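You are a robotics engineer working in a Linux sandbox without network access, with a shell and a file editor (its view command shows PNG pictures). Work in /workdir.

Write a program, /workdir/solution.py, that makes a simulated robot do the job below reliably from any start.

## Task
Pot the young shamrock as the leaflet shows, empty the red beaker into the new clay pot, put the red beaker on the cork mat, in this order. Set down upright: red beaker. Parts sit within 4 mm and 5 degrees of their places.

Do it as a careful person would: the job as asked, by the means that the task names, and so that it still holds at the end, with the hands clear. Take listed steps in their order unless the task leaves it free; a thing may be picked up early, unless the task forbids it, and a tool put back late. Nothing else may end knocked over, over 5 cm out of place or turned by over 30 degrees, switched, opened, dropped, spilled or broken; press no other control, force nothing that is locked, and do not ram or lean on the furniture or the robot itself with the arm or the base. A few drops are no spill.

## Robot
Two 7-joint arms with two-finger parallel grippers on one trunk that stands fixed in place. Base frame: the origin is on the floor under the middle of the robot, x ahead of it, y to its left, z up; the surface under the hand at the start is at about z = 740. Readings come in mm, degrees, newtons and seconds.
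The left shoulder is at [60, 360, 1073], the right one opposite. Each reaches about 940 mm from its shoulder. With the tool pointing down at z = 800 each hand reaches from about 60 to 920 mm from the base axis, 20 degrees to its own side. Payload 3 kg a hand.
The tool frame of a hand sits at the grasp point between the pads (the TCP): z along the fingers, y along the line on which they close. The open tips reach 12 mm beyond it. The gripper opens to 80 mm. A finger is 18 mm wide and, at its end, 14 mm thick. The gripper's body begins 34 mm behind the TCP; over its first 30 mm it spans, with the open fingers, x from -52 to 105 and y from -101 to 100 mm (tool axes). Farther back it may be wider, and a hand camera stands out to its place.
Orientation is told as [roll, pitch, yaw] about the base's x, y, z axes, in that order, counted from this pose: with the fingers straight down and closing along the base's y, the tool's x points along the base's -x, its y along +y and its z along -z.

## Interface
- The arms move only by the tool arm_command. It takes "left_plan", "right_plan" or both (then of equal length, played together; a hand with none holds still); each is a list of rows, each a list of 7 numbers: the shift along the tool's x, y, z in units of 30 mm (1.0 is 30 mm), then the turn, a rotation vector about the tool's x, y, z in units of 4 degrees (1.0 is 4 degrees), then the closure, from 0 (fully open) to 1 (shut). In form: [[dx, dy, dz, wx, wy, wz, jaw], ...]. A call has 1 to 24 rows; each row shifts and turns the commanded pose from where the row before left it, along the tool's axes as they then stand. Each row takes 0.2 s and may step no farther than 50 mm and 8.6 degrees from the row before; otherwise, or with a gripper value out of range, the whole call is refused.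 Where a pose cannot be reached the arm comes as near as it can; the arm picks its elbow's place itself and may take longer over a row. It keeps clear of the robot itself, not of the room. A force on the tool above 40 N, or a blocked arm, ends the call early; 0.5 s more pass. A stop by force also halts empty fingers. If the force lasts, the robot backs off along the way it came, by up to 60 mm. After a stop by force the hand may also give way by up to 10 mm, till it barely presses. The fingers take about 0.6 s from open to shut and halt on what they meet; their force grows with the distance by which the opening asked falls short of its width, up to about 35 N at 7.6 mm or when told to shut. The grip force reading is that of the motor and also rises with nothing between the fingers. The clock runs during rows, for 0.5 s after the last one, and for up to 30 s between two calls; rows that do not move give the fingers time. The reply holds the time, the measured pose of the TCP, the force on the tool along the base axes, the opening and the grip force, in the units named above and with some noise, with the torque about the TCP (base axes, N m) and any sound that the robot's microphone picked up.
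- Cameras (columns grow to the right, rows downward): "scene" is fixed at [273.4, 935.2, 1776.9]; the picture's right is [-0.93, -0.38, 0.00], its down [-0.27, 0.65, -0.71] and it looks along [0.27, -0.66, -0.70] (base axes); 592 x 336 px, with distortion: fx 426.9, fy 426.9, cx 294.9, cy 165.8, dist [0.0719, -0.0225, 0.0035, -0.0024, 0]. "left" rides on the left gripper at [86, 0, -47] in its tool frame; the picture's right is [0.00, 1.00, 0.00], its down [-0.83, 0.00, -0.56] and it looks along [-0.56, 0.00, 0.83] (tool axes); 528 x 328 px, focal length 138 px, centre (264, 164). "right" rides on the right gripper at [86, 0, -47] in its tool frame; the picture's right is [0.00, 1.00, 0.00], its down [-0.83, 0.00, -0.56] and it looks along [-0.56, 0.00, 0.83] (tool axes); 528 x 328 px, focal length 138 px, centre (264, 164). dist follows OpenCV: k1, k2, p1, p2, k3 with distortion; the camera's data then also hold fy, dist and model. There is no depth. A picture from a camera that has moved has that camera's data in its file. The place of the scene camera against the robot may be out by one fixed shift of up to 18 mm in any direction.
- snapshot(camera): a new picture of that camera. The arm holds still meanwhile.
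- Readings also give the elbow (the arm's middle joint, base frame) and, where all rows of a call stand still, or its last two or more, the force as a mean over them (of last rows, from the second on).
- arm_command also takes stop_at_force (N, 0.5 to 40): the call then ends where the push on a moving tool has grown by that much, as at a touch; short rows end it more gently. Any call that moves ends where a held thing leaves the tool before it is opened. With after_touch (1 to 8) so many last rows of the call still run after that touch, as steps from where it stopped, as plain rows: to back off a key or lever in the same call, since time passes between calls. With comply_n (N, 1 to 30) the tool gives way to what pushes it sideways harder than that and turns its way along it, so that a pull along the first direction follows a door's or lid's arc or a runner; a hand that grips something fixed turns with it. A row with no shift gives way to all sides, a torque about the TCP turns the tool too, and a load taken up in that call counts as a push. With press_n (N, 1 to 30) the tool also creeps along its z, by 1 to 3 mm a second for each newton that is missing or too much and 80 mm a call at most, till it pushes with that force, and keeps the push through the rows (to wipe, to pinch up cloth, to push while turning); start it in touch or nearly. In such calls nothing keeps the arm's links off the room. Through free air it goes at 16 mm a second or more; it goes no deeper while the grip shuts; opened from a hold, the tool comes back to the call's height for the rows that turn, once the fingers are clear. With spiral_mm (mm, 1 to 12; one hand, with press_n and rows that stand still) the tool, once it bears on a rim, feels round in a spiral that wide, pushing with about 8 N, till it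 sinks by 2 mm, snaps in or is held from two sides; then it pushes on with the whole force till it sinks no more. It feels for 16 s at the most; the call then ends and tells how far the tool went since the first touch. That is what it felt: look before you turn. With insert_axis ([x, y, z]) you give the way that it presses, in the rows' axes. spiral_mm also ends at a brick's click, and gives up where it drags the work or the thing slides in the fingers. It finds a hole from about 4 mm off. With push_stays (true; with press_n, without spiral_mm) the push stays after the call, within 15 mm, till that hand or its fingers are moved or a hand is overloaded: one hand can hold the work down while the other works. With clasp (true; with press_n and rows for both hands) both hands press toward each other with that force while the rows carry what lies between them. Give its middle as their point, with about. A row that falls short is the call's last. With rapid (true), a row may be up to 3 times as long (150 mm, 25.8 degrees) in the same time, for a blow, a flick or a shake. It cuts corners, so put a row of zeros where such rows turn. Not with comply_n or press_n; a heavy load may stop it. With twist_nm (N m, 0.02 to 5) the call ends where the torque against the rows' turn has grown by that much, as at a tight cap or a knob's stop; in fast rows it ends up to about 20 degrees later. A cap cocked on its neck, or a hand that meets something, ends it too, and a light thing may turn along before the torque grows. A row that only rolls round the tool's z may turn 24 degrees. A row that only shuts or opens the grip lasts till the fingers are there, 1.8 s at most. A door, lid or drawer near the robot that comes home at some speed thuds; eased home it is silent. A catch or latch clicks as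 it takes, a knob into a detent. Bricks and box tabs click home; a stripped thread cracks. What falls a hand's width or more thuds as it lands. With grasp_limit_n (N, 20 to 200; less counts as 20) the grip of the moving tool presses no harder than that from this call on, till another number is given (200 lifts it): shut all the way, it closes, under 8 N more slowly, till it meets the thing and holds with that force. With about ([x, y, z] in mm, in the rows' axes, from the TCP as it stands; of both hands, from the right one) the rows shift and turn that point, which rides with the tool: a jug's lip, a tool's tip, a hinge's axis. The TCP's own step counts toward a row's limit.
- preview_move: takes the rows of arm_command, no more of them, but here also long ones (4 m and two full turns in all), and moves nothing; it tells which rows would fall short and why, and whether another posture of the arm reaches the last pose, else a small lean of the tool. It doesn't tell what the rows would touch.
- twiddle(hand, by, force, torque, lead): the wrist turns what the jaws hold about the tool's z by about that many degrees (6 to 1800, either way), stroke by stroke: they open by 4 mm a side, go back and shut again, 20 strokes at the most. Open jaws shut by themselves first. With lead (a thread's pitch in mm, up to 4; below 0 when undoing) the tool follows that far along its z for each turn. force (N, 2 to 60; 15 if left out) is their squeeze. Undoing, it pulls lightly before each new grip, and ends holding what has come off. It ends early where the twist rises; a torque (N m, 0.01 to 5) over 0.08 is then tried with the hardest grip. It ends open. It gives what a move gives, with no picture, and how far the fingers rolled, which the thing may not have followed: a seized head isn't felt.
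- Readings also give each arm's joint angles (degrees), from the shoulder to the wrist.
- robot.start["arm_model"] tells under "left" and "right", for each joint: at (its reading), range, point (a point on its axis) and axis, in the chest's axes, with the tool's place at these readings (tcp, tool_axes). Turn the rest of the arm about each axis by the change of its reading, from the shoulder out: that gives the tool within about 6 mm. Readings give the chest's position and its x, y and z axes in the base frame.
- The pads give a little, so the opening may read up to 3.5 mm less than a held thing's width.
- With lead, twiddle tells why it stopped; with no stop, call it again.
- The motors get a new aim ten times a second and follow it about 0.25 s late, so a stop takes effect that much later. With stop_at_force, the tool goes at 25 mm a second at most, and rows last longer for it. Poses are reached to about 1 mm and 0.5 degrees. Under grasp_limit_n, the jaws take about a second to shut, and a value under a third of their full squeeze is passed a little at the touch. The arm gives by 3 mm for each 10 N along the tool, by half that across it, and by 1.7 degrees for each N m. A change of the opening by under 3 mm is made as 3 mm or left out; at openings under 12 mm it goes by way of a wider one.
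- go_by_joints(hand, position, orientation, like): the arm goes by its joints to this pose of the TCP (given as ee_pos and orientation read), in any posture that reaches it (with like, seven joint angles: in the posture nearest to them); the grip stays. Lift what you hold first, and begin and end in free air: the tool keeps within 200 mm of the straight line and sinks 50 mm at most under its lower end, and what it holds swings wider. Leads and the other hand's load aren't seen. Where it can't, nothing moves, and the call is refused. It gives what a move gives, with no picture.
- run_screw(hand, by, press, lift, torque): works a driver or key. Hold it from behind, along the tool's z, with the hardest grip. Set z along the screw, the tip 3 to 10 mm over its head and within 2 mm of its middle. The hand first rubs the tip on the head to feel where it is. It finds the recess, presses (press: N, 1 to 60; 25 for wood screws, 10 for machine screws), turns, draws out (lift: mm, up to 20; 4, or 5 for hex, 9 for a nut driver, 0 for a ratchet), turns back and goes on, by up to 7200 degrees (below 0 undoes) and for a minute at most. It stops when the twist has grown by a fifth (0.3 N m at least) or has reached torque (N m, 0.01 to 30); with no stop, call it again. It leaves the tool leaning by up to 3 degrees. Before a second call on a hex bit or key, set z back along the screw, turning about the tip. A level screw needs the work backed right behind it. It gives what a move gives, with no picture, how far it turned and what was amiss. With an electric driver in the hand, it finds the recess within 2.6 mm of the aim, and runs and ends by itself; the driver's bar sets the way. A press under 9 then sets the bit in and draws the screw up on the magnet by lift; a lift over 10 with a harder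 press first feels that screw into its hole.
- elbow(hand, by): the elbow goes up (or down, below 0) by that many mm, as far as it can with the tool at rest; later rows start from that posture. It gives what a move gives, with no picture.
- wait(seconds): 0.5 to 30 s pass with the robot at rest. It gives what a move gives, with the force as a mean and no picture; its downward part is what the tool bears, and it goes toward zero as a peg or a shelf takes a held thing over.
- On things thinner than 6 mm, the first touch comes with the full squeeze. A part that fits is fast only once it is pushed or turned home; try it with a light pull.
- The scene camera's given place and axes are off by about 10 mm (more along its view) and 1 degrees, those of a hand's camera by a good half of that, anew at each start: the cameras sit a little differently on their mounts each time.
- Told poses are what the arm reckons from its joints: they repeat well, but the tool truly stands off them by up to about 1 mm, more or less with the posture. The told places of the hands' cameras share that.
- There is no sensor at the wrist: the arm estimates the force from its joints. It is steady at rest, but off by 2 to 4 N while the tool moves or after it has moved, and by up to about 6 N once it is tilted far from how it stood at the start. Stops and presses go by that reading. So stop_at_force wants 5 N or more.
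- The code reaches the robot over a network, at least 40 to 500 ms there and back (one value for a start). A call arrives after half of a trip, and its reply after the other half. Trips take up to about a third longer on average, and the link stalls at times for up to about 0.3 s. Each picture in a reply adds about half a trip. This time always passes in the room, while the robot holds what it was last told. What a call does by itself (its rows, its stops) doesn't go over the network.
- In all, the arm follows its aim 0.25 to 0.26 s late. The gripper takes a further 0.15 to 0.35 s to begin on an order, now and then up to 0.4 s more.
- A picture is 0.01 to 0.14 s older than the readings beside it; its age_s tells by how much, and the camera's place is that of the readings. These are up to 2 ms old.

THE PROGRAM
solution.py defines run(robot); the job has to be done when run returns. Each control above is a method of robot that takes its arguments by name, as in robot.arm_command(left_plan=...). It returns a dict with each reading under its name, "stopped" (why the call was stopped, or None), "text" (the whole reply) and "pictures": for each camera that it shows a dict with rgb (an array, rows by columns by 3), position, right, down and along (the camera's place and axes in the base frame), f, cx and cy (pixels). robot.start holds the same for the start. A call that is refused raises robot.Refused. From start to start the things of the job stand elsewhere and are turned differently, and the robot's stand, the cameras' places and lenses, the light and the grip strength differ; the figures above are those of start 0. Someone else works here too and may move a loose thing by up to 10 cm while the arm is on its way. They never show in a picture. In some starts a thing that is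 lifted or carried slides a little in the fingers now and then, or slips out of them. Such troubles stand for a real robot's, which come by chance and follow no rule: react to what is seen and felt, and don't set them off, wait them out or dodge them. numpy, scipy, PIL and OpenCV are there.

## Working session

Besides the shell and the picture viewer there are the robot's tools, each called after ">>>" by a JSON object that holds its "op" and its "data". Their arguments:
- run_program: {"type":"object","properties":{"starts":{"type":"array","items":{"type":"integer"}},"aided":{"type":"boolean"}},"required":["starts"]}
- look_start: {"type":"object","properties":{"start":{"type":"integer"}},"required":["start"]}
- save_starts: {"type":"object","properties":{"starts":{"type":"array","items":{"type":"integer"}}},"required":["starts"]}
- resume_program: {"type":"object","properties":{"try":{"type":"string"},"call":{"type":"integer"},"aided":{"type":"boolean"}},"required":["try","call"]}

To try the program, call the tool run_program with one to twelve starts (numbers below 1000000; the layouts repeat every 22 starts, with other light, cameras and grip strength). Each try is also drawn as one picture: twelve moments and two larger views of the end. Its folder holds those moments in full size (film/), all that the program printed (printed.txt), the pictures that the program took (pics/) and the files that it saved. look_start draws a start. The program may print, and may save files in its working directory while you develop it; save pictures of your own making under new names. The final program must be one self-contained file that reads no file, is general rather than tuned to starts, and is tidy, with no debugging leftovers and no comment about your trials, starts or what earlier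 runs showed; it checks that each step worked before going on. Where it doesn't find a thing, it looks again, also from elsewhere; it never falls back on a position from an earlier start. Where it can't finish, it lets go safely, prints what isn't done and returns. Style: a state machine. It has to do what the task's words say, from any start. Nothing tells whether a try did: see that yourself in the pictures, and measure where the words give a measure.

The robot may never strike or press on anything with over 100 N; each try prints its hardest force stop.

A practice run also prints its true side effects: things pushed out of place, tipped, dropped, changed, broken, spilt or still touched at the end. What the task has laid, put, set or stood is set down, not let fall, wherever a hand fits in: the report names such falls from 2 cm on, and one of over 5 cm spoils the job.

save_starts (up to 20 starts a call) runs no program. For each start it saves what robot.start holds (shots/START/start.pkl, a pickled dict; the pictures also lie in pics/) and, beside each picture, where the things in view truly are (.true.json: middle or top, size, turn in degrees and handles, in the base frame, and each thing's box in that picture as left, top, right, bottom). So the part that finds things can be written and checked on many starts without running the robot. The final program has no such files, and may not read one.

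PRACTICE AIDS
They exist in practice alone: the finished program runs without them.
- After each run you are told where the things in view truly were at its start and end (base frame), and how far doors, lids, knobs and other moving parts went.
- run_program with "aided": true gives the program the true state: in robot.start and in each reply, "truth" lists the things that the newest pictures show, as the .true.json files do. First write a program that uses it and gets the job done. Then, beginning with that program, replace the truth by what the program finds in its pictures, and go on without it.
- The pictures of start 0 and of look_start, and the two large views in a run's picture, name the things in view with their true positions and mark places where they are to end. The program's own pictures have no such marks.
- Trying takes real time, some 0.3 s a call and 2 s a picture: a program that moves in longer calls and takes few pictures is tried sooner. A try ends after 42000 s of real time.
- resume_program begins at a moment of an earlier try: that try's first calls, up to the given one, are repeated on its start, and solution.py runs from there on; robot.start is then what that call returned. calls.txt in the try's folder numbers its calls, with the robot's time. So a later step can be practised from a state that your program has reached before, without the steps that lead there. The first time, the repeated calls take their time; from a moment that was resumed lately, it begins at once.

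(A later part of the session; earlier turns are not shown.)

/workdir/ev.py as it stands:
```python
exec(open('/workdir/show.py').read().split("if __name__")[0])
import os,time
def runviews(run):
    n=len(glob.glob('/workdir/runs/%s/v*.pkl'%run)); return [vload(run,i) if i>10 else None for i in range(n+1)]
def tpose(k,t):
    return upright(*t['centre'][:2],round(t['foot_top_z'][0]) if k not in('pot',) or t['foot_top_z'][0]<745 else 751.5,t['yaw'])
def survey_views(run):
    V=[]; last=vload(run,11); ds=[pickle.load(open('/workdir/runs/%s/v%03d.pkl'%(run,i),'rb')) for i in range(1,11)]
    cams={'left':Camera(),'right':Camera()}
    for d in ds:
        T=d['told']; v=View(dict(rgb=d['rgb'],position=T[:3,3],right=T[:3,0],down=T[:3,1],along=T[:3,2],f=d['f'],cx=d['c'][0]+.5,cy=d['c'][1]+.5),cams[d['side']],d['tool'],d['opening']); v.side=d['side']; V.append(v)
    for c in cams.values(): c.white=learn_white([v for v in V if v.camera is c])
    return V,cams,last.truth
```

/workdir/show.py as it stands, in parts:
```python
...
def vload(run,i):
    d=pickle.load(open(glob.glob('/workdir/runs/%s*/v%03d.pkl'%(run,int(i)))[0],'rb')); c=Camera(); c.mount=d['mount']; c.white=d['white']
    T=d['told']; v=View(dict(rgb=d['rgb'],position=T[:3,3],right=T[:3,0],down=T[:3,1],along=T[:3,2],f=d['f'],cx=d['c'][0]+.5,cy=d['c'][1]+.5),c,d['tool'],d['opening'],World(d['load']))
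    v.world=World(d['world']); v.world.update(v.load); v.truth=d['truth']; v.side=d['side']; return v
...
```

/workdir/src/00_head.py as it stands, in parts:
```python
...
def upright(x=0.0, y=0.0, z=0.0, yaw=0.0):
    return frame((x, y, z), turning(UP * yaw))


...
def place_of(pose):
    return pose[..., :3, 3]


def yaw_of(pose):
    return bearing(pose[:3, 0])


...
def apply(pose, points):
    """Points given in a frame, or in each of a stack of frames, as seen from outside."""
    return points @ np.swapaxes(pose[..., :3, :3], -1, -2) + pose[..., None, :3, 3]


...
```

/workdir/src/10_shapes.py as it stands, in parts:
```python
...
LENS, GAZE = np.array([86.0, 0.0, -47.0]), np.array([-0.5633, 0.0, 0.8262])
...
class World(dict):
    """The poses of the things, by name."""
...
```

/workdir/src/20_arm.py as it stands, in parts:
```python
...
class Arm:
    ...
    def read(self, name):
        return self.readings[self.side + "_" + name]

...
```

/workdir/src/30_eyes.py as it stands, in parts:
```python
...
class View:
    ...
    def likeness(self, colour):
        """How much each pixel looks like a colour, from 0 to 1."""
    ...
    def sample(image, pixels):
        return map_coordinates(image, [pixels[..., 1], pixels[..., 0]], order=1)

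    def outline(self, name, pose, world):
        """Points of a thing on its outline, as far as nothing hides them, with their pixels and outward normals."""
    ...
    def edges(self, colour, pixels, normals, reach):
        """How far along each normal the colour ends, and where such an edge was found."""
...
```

View /workdir/tmp/a.png

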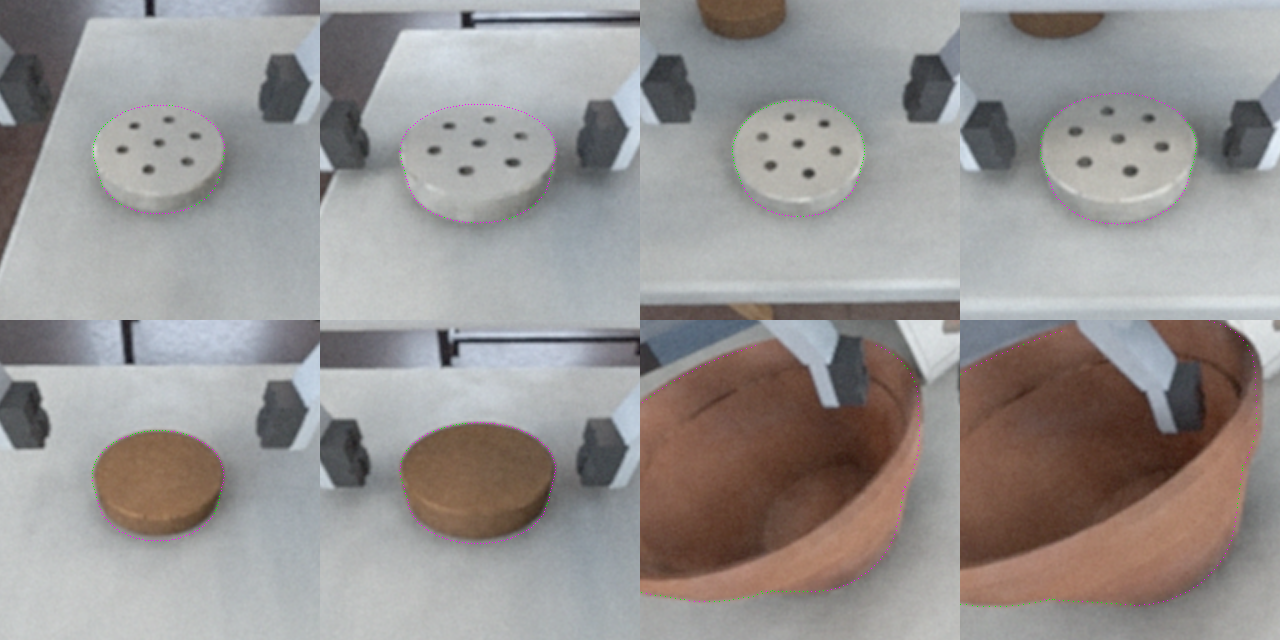

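```bash
cd /workdir; cat > /tmp/q.py <<'E'
exec(open('/workdir/ev.py').read())
for run in ('037_start2',):
    V=[v for v in runviews(run) if v]; prev=V[0]
    for i,v in enumerate(V[:26]):
        d=place_of(v.told)-apply(v.tool,LENS[None])[0]
        print(i+11,v.side[0],'tcp',np.round(place_of(v.tool)),'yaw%4.0f'%yaw_of(v.tool),'moved',np.round(place_of(v.tool-prev.tool)),'d base',np.round(d,1),'tool',np.round(d@v.tool[:3,:3],1),list(v.load)); prev=v
E
python3 /tmp/q.py; ls runs/037_start2/pics | head -5; cat runs/037_start2/pics/$(ls runs/037_start2/pics | grep json | sed -n 20p)
```

```text
11 r tcp [ 750. -106.  914.] yaw -40 moved [0. 0. 0.] d base [-1.4  0.4  1.4] tool [-0.9  0.6 -1.6] []
12 l tcp [652. 372. 805.] yaw 164 moved [ -98.  479. -109.] d base [-1.2 -0.4 -0.6] tool [ 1.1 -0.3  0.9] []
13 l tcp [649. 364. 786.] yaw 164 moved [ -3.  -9. -19.] d base [-0.9 -0.4 -1.1] tool [ 0.7 -0.1  1.2] []
14 l tcp [646. 354. 764.] yaw 164 moved [ -3.  -9. -22.] d base [-0.8 -0.6 -1. ] tool [ 0.6 -0.2  1.3] []
15 l tcp [645. 352. 789.] yaw 164 moved [-0. -2. 24.] d base [-1.1 -0.2 -1.2] tool [1.  0.  1.3] ['saucer']
16 l tcp [795. 114. 809.] yaw 171 moved [ 149. -238.   20.] d base [-1.1 -0.6 -0.7] tool [ 1.  -0.3  1. ] ['saucer']
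17 l tcp [794. 108. 810.] yaw 171 moved [-0. -6.  1.] d base [-0.6 -0.2 -1.1] tool [0.6 0.3 1.1] ['saucer']
18 l tcp [795.  97. 881.] yaw-100 moved [  0. -12.  71.] d base [-1.4  0.1 -1.3] tool [-0.5  1.4  1.2] []
19 l tcp [808. 336. 866.] yaw 137 moved [ 13. 239. -15.] d base [-1.  -0.7 -1. ] tool [ 0.2 -1.3  0.8] []
20 l tcp [810. 338. 843.] yaw 137 moved [  2.   2. -22.] d base [-1.3 -0.6 -1.1] tool [ 0.5 -1.5  0.9] []
21 l tcp [812. 340. 821.] yaw 137 moved [  2.   2. -22.] d base [-1.1 -0.7 -1.1] tool [ 0.3 -1.4  0.9] []
22 l tcp [ 794.  404. 1013.] yaw 140 moved [-18.  64. 193.] d base [-1.5 -0.6 -1. ] tool [ 0.7 -1.4  1.1] []
23 l tcp [ 813.  320. 1013.] yaw-180 moved [ 19. -84.  -0.] d base [-1.2 -0.4 -1.1] tool [ 1.2 -0.3  1.1] []
24 l tcp [802. 339. 865.] yaw 134 moved [ -10.   19. -148.] d base [-1.2 -0.7 -0.6] tool [ 0.3 -1.4  0.4] []
25 l tcp [806. 340. 844.] yaw 134 moved [  4.   2. -21.] d base [-1.  -0.8 -0.9] tool [ 0.2 -1.4  0.7] []
26 l tcp [808. 342. 821.] yaw 134 moved [  2.   2. -23.] d base [-1.2 -0.7 -0.9] tool [ 0.3 -1.5  0.8] []
27 l tcp [ 794.  404. 1013.] yaw 140 moved [-15.  61. 192.] d base [-1.1 -0.9 -0.6] tool [ 0.2 -1.4  0.6] []
28 l tcp [ 813.  318. 1012.] yaw-180 moved [ 19. -85.  -0.] d base [-1.1 -0.4 -0.8] tool [ 1.1 -0.4  0.8] []
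29 l tcp [804. 338. 866.] yaw 134 moved [  -9.   19. -146.] d base [-1.3 -0.9 -0.8] tool [ 0.3 -1.6  0.6] []
30 l tcp [804. 340. 843.] yaw 134 moved [  1.   2. -23.] d base [-1.3 -0.8 -0.7] tool [ 0.3 -1.6  0.5] []
31 l tcp [808. 342. 822.] yaw 134 moved [  4.   2. -22.] d base [-0.9 -0.5 -1.2] tool [ 0.3 -1.2  1.1] []
32 l tcp [ 793.  404. 1012.] yaw 140 moved [-15.  62. 190.] d base [-0.7 -1.   0.1] tool [-0.1 -1.2 -0.1] []
33 l tcp [ 813.  319. 1014.] yaw-180 moved [ 19. -85.   2.] d base [-1.  -0.6 -0.8] tool [ 1.  -0.6  0.8] []
34 l tcp [803. 336. 866.] yaw 136 moved [  -9.   17. -148.] d base [-1.3 -1.1 -0.6] tool [ 0.1 -1.8  0.4] []
35 l tcp [806. 338. 842.] yaw 136 moved [  2.   2. -24.] d base [-1.  -0.9 -0.8] tool [ 0.1 -1.4  0.7] []
36 l tcp [808. 341. 821.] yaw 135 moved [  2.   3. -21.] d base [-1.4 -0.6 -1.1] tool [ 0.5 -1.6  0.9] []
000_left.json
000_left.png
000_right.json
000_right.png
000_scene.json
{"position": [712.3, 144.5, 849.6], "right": [0.1311, 0.8565, -0.4993], "down": [0.8598, 0.1525, 0.4874], "along": [0.4936, -0.4932, -0.7164], "f": 138.4, "cx": 264.0, "cy": 164.0, "age_s": 0.04}
```

```bash
cd /workdir; cat > /tmp/q.py <<'E'
exec(open('/workdir/ev.py').read())
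np.set_printoptions(linewidth=200,suppress=True)
v=vload('036_start4',22); P=upright(690.3,51.3,751.5); X,u,N=v.outline('pot',P,World())
s,ok=v.edges('pot',u,N,3); print(np.round(np.where(ok,s,9)[::6],1))
st=np.arange(-5,5.1,1)
for i in (10,40,70,100,130,160,190):
    L=u[i]+st[:,None]*N[i]; rgb=np.stack([v.sample(v.rgb[...,c],L) for c in range(3)])
    print(i,round(s[i],1),'R',np.round(rgb[0]).astype(int),'B',np.round(rgb[2]).astype(int),'like',np.round(v.sample(v.likeness('pot'),L),1))
E
python3 /tmp/q.py
```

```text
[ 0.2  9.   0.4 -0.  -0.1  0.1 -0.2 -0.1 -0.1  0.1 -2.5 -0.1  0.4  0.  -0.2 -2.  -2.1  0.3 -1.8 -1.5 -1.5 -1.4 -1.1 -0.3  0.1  0.3  0.5  0.3  0.5 -1.2 -1.1 -1.1 -1.2 -1.4]
10 0.5 R [193 195 197 207 126 107  76  75  73  70  56] B [ 96 101 106 124  58  54  34  40  41  40  27] like [1.  0.6 0.1 0.  0.9 1.  0.8 0.2 0.  0.  0. ]
40 0.2 R [185 190 193 184 155 160 180 171 169 169 169] B [ 82  86  90  84  69  99 143 147 147 147 148] like [1.  1.  1.  1.  1.  0.1 0.  0.  0.  0.  0. ]
70 -0.1 R [147 151 160 183 195 149 119 116 117 118 117] B [ 65  65  71  91 108  79  66  72  73  73  73] like [1.  1.  1.  0.8 0.3 0.3 0.1 0.  0.  0.  0. ]
100 -2.1 R [109 118 124 181 225 194 129 130 128 129 129] B [ 40  45  42  85 125 107  65  83  87  87  87] like [1.  1.  1.  0.8 0.2 0.  0.  0.  0.  0.  0. ]
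130 -1.4 R [ 98 112 123 129 190 181 196 178 176 179 179] B [ 34  42  46  43 100 109 152 152 155 160 159] like [1.  1.  1.  1.  0.7 0.1 0.  0.  0.  0.  0. ]
160 0.7 R [162 169 171 176 169 142  97  76  78  79  79] B [76 79 75 79 80 68 43 36 41 45 45] like [1.  1.  1.  1.  1.  1.  0.8 0.4 0.1 0.  0. ]
190 -1.0 R [186 194 195 202 157 112 108 103 100  98 100] B [ 84  91  92 104  76  56  79  88  88  86  88] like [1.  1.  1.  0.9 0.9 0.7 0.  0.  0.  0.  0. ]
```

```bash
cd /workdir && wc -l src/*.py && cat src/00_head.py src/10_shapes.py src/20_arm.py
```

```text
  108 src/00_head.py
  126 src/10_shapes.py
  163 src/20_arm.py
  283 src/30_eyes.py
  298 src/40_planner.py
  363 src/50_job.py
 1341 total
"""Pot the young shamrock as the leaflet shows, pour the soil in, and put the beaker on the cork mat.

The job is a state machine (class Job). It rests on a model of the things on the table (World), on the hand
cameras that keep this model up to date (Eyes), on a planner that picks grips and paths in it (Planner), and on
the two arms (Arm). Lengths are in mm and angles in degrees, joint angles in radians. A pose is a 4 x 4 matrix in
the base frame; the pose of a thing is that of the middle of its foot.
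"""
from collections import namedtuple
from itertools import product

import cv2
import numpy as np
from scipy.ndimage import map_coordinates, maximum_filter1d
from scipy.spatial.transform import Rotation

# ---------------------------------------------------------------------------------------------------- geometry

TABLE = 740.0
UP = np.array([0.0, 0.0, 1.0])
POINTING_DOWN = np.diag([-1.0, 1.0, -1.0])


def heading(azimuth):
    """The level unit vector at this azimuth."""
    return np.array([np.cos(np.radians(azimuth)), np.sin(np.radians(azimuth)), 0.0])


def bearing(vector):
    """The azimuth of a vector."""
    return np.degrees(np.arctan2(vector[1], vector[0]))


def wrapped(angle):
    return (angle + 180.0) % 360.0 - 180.0


def frame(position=(0.0, 0.0, 0.0), axes=np.eye(3)):
    pose = np.eye(4)
    pose[:3, :3], pose[:3, 3] = axes, position
    return pose


def turning(vector):
    """The rotation matrix of a rotation vector."""
    return Rotation.from_rotvec(np.radians(vector)).as_matrix()


def upright(x=0.0, y=0.0, z=0.0, yaw=0.0):
    return frame((x, y, z), turning(UP * yaw))


def shifted(pose, offset):
    return frame(offset) @ pose


def backed(pose, distance):
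    """A tool pose, drawn back along the fingers."""
    return pose @ frame((0.0, 0.0, -distance))


def inverse(pose):
    return np.linalg.inv(pose)


def place_of(pose):
    return pose[..., :3, 3]


def yaw_of(pose):
    return bearing(pose[:3, 0])


def tilt_of(pose):
    return np.degrees(np.arccos(np.clip(pose[2, 2], -1.0, 1.0)))


def apply(pose, points):
    """Points given in a frame, or in each of a stack of frames, as seen from outside."""
    return points @ np.swapaxes(pose[..., :3, :3], -1, -2) + pose[..., None, :3, 3]


def turn_between(first, second):
    """The rotation vector that leads from one pose to another, in the axes of the first."""
    return np.degrees(Rotation.from_matrix(first[:3, :3].T @ second[:3, :3]).as_rotvec())


def apart(first, second):
    """The distance and the angle between two poses."""
    return np.linalg.norm(place_of(first) - place_of(second)), np.linalg.norm(turn_between(first, second))


def blend(first, second, share):
    return frame(place_of(first) + share * (place_of(second) - place_of(first)),
                 first[:3, :3] @ turning(share * turn_between(first, second)))


def leaning(azimuth, lean, camera_up=False):
    """Tool axes with the fingers leaning from straight down toward an azimuth; the jaws close level."""
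    ahead, angle = heading(azimuth), np.radians(lean)
    along = np.sin(angle) * ahead - np.cos(angle) * UP
    camera = (np.cos(angle) * ahead + np.sin(angle) * UP) * (1 if camera_up else -1)
    return np.column_stack([camera, np.cross(along, camera), along])


def unit(vectors):
    return vectors / np.maximum(np.linalg.norm(vectors, axis=-1, keepdims=True), 1e-9)


# ------------------------------------------------------------------------------------------------------ things

def ring(radius, z, count=64):
    angles = np.linspace(0, 2 * np.pi, count, endpoint=False)
    return np.column_stack([radius * np.cos(angles), radius * np.sin(angles), np.full(count, float(z))])


def corners(box):
    """The corners of a box that is given by its spans along x, y and z."""
    return np.array(list(product(*box)), float)


def lattice(box, spacing):
    """Points all over the faces of a box."""
    points = np.array(list(product(*(np.linspace(a, b, int(np.ceil(abs(b - a) / spacing)) + 1) for a, b in box))))
    return points[np.isclose(points[:, :, None], np.array(box)).any(axis=(1, 2))]


class Turned:
    """A round solid, given by its half section (radius, z); each hull lists the circles of a convex part of it."""
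    SCALE, SIZE, FLOOR = 2, 400, 200

    def __init__(self, section, *hulls):
        section = np.array(section, float)
        solid = np.zeros((self.SIZE * self.SCALE,) * 2, np.uint8)
        cv2.fillPoly(solid, [np.rint((section + (0, self.FLOOR)) * self.SCALE).astype(np.int32)], 1)
        outside, inside = (cv2.distanceTransform(m, cv2.DIST_L2, cv2.DIST_MASK_PRECISE) for m in (1 - solid, solid))
        self.field = (outside - inside) / self.SCALE
        self.hulls = [np.vstack([ring(*circle) for circle in hull]) for hull in hulls or [section]]
        self.skin = np.vstack([ring(r, z, int(r / 2) + 1) for r, z in section])
        self.radius, self.height = section.max(axis=0)

    def distance(self, points):
        cells = np.stack([points[..., 2] + self.FLOOR, np.hypot(points[..., 0], points[..., 1])]) * self.SCALE
        rows, columns = np.clip(np.rint(cells).astype(int), 0, len(self.field) - 1)
        return self.field[rows, columns]


class Boxes:
    """A solid made of boxes, which may all lean by one angle about x."""

    def __init__(self, *boxes, lean=0.0):
        self.boxes, self.axes = np.array(boxes, float), turning((lean, 0.0, 0.0))
        self.hulls = [corners(box) @ self.axes.T for box in boxes]
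        self.skin = np.vstack([lattice(box, 14) for box in boxes]) @ self.axes.T
        self.radius, self.height = np.hypot(*self.skin.T[:2]).max(), self.skin[:, 2].max()

    def distance(self, points):
        beyond = np.abs((points @ self.axes)[..., None, :] - self.boxes.mean(axis=2)) - np.ptp(self.boxes, axis=2) / 2
        return (np.linalg.norm(np.maximum(beyond, 0), axis=-1) + np.minimum(beyond.max(axis=-1), 0)).min(axis=-1)


class Stand(Boxes):
    """A box with a round recess."""

    def distance(self, points):
        recess = np.maximum(np.linalg.norm((points - RECESS)[..., :2], axis=-1) - 67.5, 6 - points[..., 2])
        return np.maximum(super().distance(points), -recess)


SHAPES = {
    "stand": Stand(((-88, 88), (-104, 104), (0, 21))),
    "saucer": Turned([(0, 0), (63.6, 0), (71.6, 26.4), (65.8, 26.4), (54.7, 4.5), (0, 4.5)]),
    "pot": Turned([(0, 0), (46.3, 0), (56, 34), (65.5, 68.7), (68.7, 68.7), (70.5, 86), (64.5, 86), (42.2, 7), (0, 7)],
                  [(46.3, 0), (65.5, 68.7)], [(68.7, 68.7), (70.5, 86)]),
    "drainage disc": Turned([(0, 0), (28, 0), (28, 12), (0, 12)]),
    "coir disc": Turned([(0, 0), (28, 0), (28, 13), (0, 13)]),
    "shamrock": Turned([(0, 0), (22, 0), (27.5, 46), (48, 62), (48, 80), (42, 90), (29, 110), (16, 121), (0, 128)],
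                       [(22, 0), (27.5, 46)]),
    "label": Boxes(((-28, 28), (-2, 2), (14, 44)), ((-7, 7), (-2, 2), (0, 14))),
    "block": Boxes(((-34, 34), (-25, 25), (0, 21))),
    "beaker": Turned([(0, 0), (25, 0), (26, 35), (27, 70), (28, 105), (29, 140), (27, 140), (23, 4), (0, 4)]),
    "mat": Boxes(((-55, 55), (-55, 55), (0, 5.6))),
    "leaflet": Boxes(((-210, 210), (0, 4), (0, 297)), lean=-27.0),
}

SLOT = np.array([0.0, -87.5, 21.0])
RECESS = np.array([0.0, 16.0, 0.0])
SEATS = {name: frame(RECESS + UP * height) for name, height in
         {"saucer": 6.0, "pot": 11.5, "drainage disc": 19.0, "coir disc": 31.0, "shamrock": 44.0}.items()}
SEATS["label"] = frame(SLOT - UP * 14)

# The gripper in its tool frame: housing, connector, camera and the camera's stalk.
PALM = [((-20, 20), (-100, 100), (-60, -34)), ((-28, 28), (-102, 102), (-155, -60)),
        ((-52, -28), (-16, 16), (-80, -44)), ((72, 114), (-16, 16), (-82, -50)), ((28, 72), (-5, 5), (-98, -72))]
PALM_POINTS = np.vstack([lattice(box, 11 if box[2][1] > -55 else 22) for box in PALM])
LENS, GAZE = np.array([86.0, 0.0, -47.0]), np.array([-0.5633, 0.0, 0.8262])


def fingers(opening):
    """The boxes of both fingers in the tool frame."""
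    sections = ((9, 14, (0, 12)), (10, 17, (-8, 0)), (10.5, 22, (-17, -8)), (10.5, 25, (-34, -17)))
    return [((-width, width), sorted((side * opening / 2, side * (opening / 2 + thickness))), span)
            for side in (1, -1) for width, thickness, span in sections]


def gripper_points(opening):
    return np.vstack([PALM_POINTS] + [lattice(box, 9) for box in fingers(opening)])


class World(dict):
    """The poses of the things, by name."""

    def without(self, *names):
        return World({name: pose for name, pose in self.items() if name not in names})

    def moved(self, name, pose):
        return World({**self, name: pose})

    def distance(self, points, limit=60.0, table=True):
        """How far the points are from the nearest thing or the table, up to a limit."""
        flat = points.reshape(-1, 3)
        nearest = np.minimum(flat[:, 2] - TABLE, limit) if table else np.full(len(flat), limit)
        for name, pose in self.items():
            shape = SHAPES[name]
            offset, span = flat - place_of(pose), shape.radius + limit + shape.height * np.hypot(*pose[:2, 2])
            near = (offset[:, 0] ** 2 + offset[:, 1] ** 2 < span ** 2) & (offset[:, 2] < shape.height + span)
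            nearest[near] = np.minimum(nearest[near], shape.distance(offset[near] @ pose[:3, :3]))
        return nearest.reshape(points.shape[:-1])

    def clearance(self, poses, points, limit=25.0, table=True):
        """For each pose, the gap that is left round the points that ride with it."""
        return np.concatenate([self.distance(apply(poses[k:k + 200], points), limit, table).min(axis=1)
                               for k in range(0, len(poses), 200)])


# -------------------------------------------------------------------------------------------------------- arms

class Chain:
    """The kinematics of one arm, for many postures at once."""

    def __init__(self, model, chest, chest_axes):
        axes, origin = np.array(chest_axes, float).T, np.array(chest, float)
        self.at = np.radians(model["at"])
        self.low, self.high = np.radians(model["range"]).T
        self.points = np.array(model["point"]) @ axes.T + origin
        self.axes = unit(np.array(model["axis"]) @ axes.T)
        self.tool = frame(axes @ model["tcp"] + origin, axes @ np.array(model["tool_axes"]).T)
        self.cross = np.array([np.cross(np.eye(3), axis) for axis in self.axes])
        self.shoulder = self.points[0]

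    def forward(self, joints):
        """The tool's poses, and a point on each joint's axis with its direction."""
        count = len(joints)
        turned, moved = np.tile(np.eye(3), (count, 1, 1)), np.zeros((count, 3))
        points, axes = np.empty((count, 7, 3)), np.empty((count, 7, 3))
        for j, cross in enumerate(self.cross):
            points[:, j], axes[:, j] = turned @ self.points[j] + moved, turned @ self.axes[j]
            angle = (joints[:, j] - self.at[j])[:, None, None]
            turned = turned @ (np.eye(3) + np.sin(angle) * cross + (1 - np.cos(angle)) * (cross @ cross))
            moved = points[:, j] - turned @ self.points[j]
        poses = np.tile(np.eye(4), (count, 1, 1))
        poses[:, :3, :3], poses[:, :3, 3] = turned, moved
        return poses @ self.tool, points, axes

    def converge(self, joints, goals, rounds):
        """Postures near the given ones that reach the goals with the elbow up, and whether they do."""
        joints = joints.copy()
        for left in range(rounds, -1, -1):
            poses, points, axes = self.forward(joints)
            twist = Rotation.from_matrix(goals[..., :3, :3] @ np.swapaxes(poses[:, :3, :3], 1, 2)).as_rotvec()
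            error = np.hstack([(place_of(goals) - place_of(poses)) / 300, twist])
            size = np.linalg.norm(error, axis=1)
            if not left:
                return joints, size < 0.004
            error *= np.minimum(1.0, 0.4 / np.maximum(size, 1e-9))[:, None]
            effect = np.concatenate([np.cross(axes, place_of(poses)[:, None] - points) / 300, axes], axis=2)
            drift = np.zeros_like(joints)
            drift[:, 2] = -0.2 * joints[:, 2] * (left > 2)
            error -= np.einsum("nj,njk->nk", drift, effect)
            normal = np.swapaxes(effect, 1, 2) @ effect + 1e-3 * np.eye(6)
            joints += drift + (effect @ np.linalg.solve(normal, error[..., None]))[..., 0]
            joints[:, :6] = np.clip(joints[:, :6], self.low[:6], self.high[:6])

    def strain(self, joints):
        """How awkward postures are; infinite next to a joint's stop, a stretched elbow or a straight wrist."""
        room = np.degrees(np.minimum(joints - self.low, self.high - joints))
        room[:, 3] = np.minimum(room[:, 3], np.degrees(joints[:, 3]) - 32)
        room[:, 5] = np.minimum(room[:, 5], np.degrees(joints[:, 5]) - 8)
        return np.where(room.min(axis=1) > 7, ((14 / np.maximum(room, 1.0)) ** 2).sum(axis=1), np.inf)

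    def solve(self, goals):
        """The easiest posture for each goal, and its strain."""
        wrists = np.radians([0.0, 100.0, -100.0])
        goals = np.repeat(goals, len(wrists), axis=0)
        reach = place_of(backed(goals, 200)) - self.shoulder
        seeds = np.tile(np.radians([0.0, 20.0, 0.0, 95.0, 0.0, 85.0, 0.0]), (len(goals), 1))
        seeds[:, 0] = np.arctan2(reach[:, 1], reach[:, 0]) * self.axes[0, 2]
        seeds[:, 4] = np.resize(wrists, len(goals))
        poses, _, axes = self.forward(seeds)
        roll = np.swapaxes(poses[:, :3, :3], 1, 2) @ goals[:, :3, :3]
        sense = np.sum(axes[:, 6] * poses[:, :3, 2], axis=1)
        seeds[:, 6] = sense * np.arctan2(roll[:, 1, 0] - roll[:, 0, 1], roll[:, 0, 0] + roll[:, 1, 1])
        joints, reached = self.converge(seeds, goals, 24)
        joints[:, 6] = (joints[:, 6] - self.low[6]) % (2 * np.pi) + self.low[6]
        strain = np.where(reached, self.strain(joints), np.inf).reshape(-1, len(wrists))
        best = strain.argmin(axis=1)
        each = np.arange(len(best))
        return joints.reshape(-1, len(wrists), 7)[each, best], strain[each, best]

    def clearance(self, joints, world):
        """The gap that wrist and forearm leave in each posture."""
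        poses, points, axes = self.forward(joints)
        elbow, wrist = points[:, 3], points[:, 5]
        balls = [(place_of(backed(poses, depth)), radius) for depth, radius in ((150, 48), (207, 56), (245, 50))]
        balls += [(wrist + side * axes[:, 5], 55) for side in (-40, 0, 40)]
        balls += [(wrist + share * (elbow - wrist), 65) for share in (0.2, 0.4, 0.6, 0.8, 1.0)]
        centres, radii = zip(*balls)
        return (world.distance(np.stack(centres, axis=1), 90.0) - radii).min(axis=1)

    def trace(self, joints, poses):
        """The postures on a way through these poses, and the worst strain on it."""
        postures, joints = [], joints[None]
        for pose in poses:
            joints, reached = self.converge(joints, pose, 7)
            if not reached[0]:
                return None, np.inf
            postures.append(joints[0])
        postures = np.array(postures)
        return postures, self.strain(postures).max()


class Arm:
    """One arm with its gripper. Both arms share one dict that holds the newest readings."""

    def __init__(self, robot, side, readings):
        self.robot, self.side, self.readings = robot, side, readings
        self.chain = Chain(readings["arm_model"][side], readings["chest position"], readings["chest axes"])
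        self.outward = np.sign(self.chain.shoulder[1])
        self.closure = 0.0

    def read(self, name):
        return self.readings[self.side + "_" + name]

    @property
    def pose(self):
        axes = Rotation.from_euler("xyz", self.read("orientation"), degrees=True).as_matrix() @ POINTING_DOWN
        return frame(self.read("ee_pos"), axes)

    @property
    def joints(self):
        return np.radians(self.read("joint angles"))

    @property
    def opening(self):
        return self.read("opening")

    def command(self, rows, **options):
        self.readings.update(self.robot.arm_command(**{self.side + "_plan": rows}, **options))

    def follow(self, poses, step=30.0, turn=6.0, **options):
        """Move through the poses, at most so far in a row, easing in and out. True if the tool got there."""
        track = [self.pose] + list(poses)
        efforts = [max(*np.divide(apart(a, b), (step, turn)), 1e-3) for a, b in zip(track, track[1:])]
        marks = np.concatenate([[0.0], np.cumsum(efforts)])
        calls = int(np.ceil(marks[-1] / 22))
        count = int(np.ceil(marks[-1] / calls + 1.6))
        pace = np.minimum(1.0, np.minimum(np.arange(1, count + 1), np.arange(count, 0, -1)) / 2.5)
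        for call in range(calls):
            rows, last = [], self.pose
            for mark in (call + np.cumsum(pace) / pace.sum()) * marks[-1] / calls:
                leg = min(np.searchsorted(marks, mark), len(efforts)) - 1
                pose = blend(track[leg], track[leg + 1], (mark - marks[leg]) / efforts[leg])
                shift = last[:3, :3].T @ (place_of(pose) - place_of(last))
                rows.append([*(shift / 30).tolist(), *(turn_between(last, pose) / 4).tolist(), self.closure])
                last = pose
            self.command(rows, **options)
            distance, angle = apart(self.pose, last)
            if self.readings["stopped"] or distance > 5 or angle > 3:
                return False
        return True

    def swing(self, pose, joints):
        """Go by the joints to a pose, in the posture nearest to the given one. True if the tool got there."""
        angles = Rotation.from_matrix(pose[:3, :3] @ POINTING_DOWN).as_euler("xyz", degrees=True)
        try:
            self.readings.update(self.robot.go_by_joints(hand=self.side, position=place_of(pose).tolist(),
                                                         orientation=angles.tolist(),
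                                                         like=np.degrees(joints).tolist()))
        except self.robot.Refused:
            return False
        distance, angle = apart(self.pose, pose)
        return distance < 8 and angle < 4

    def set_jaws(self, opening, **options):
        self.closure = float(np.clip(1 - opening / 80, 0.0, 1.0))
        self.command([[0.0] * 6 + [self.closure]], **options)
```

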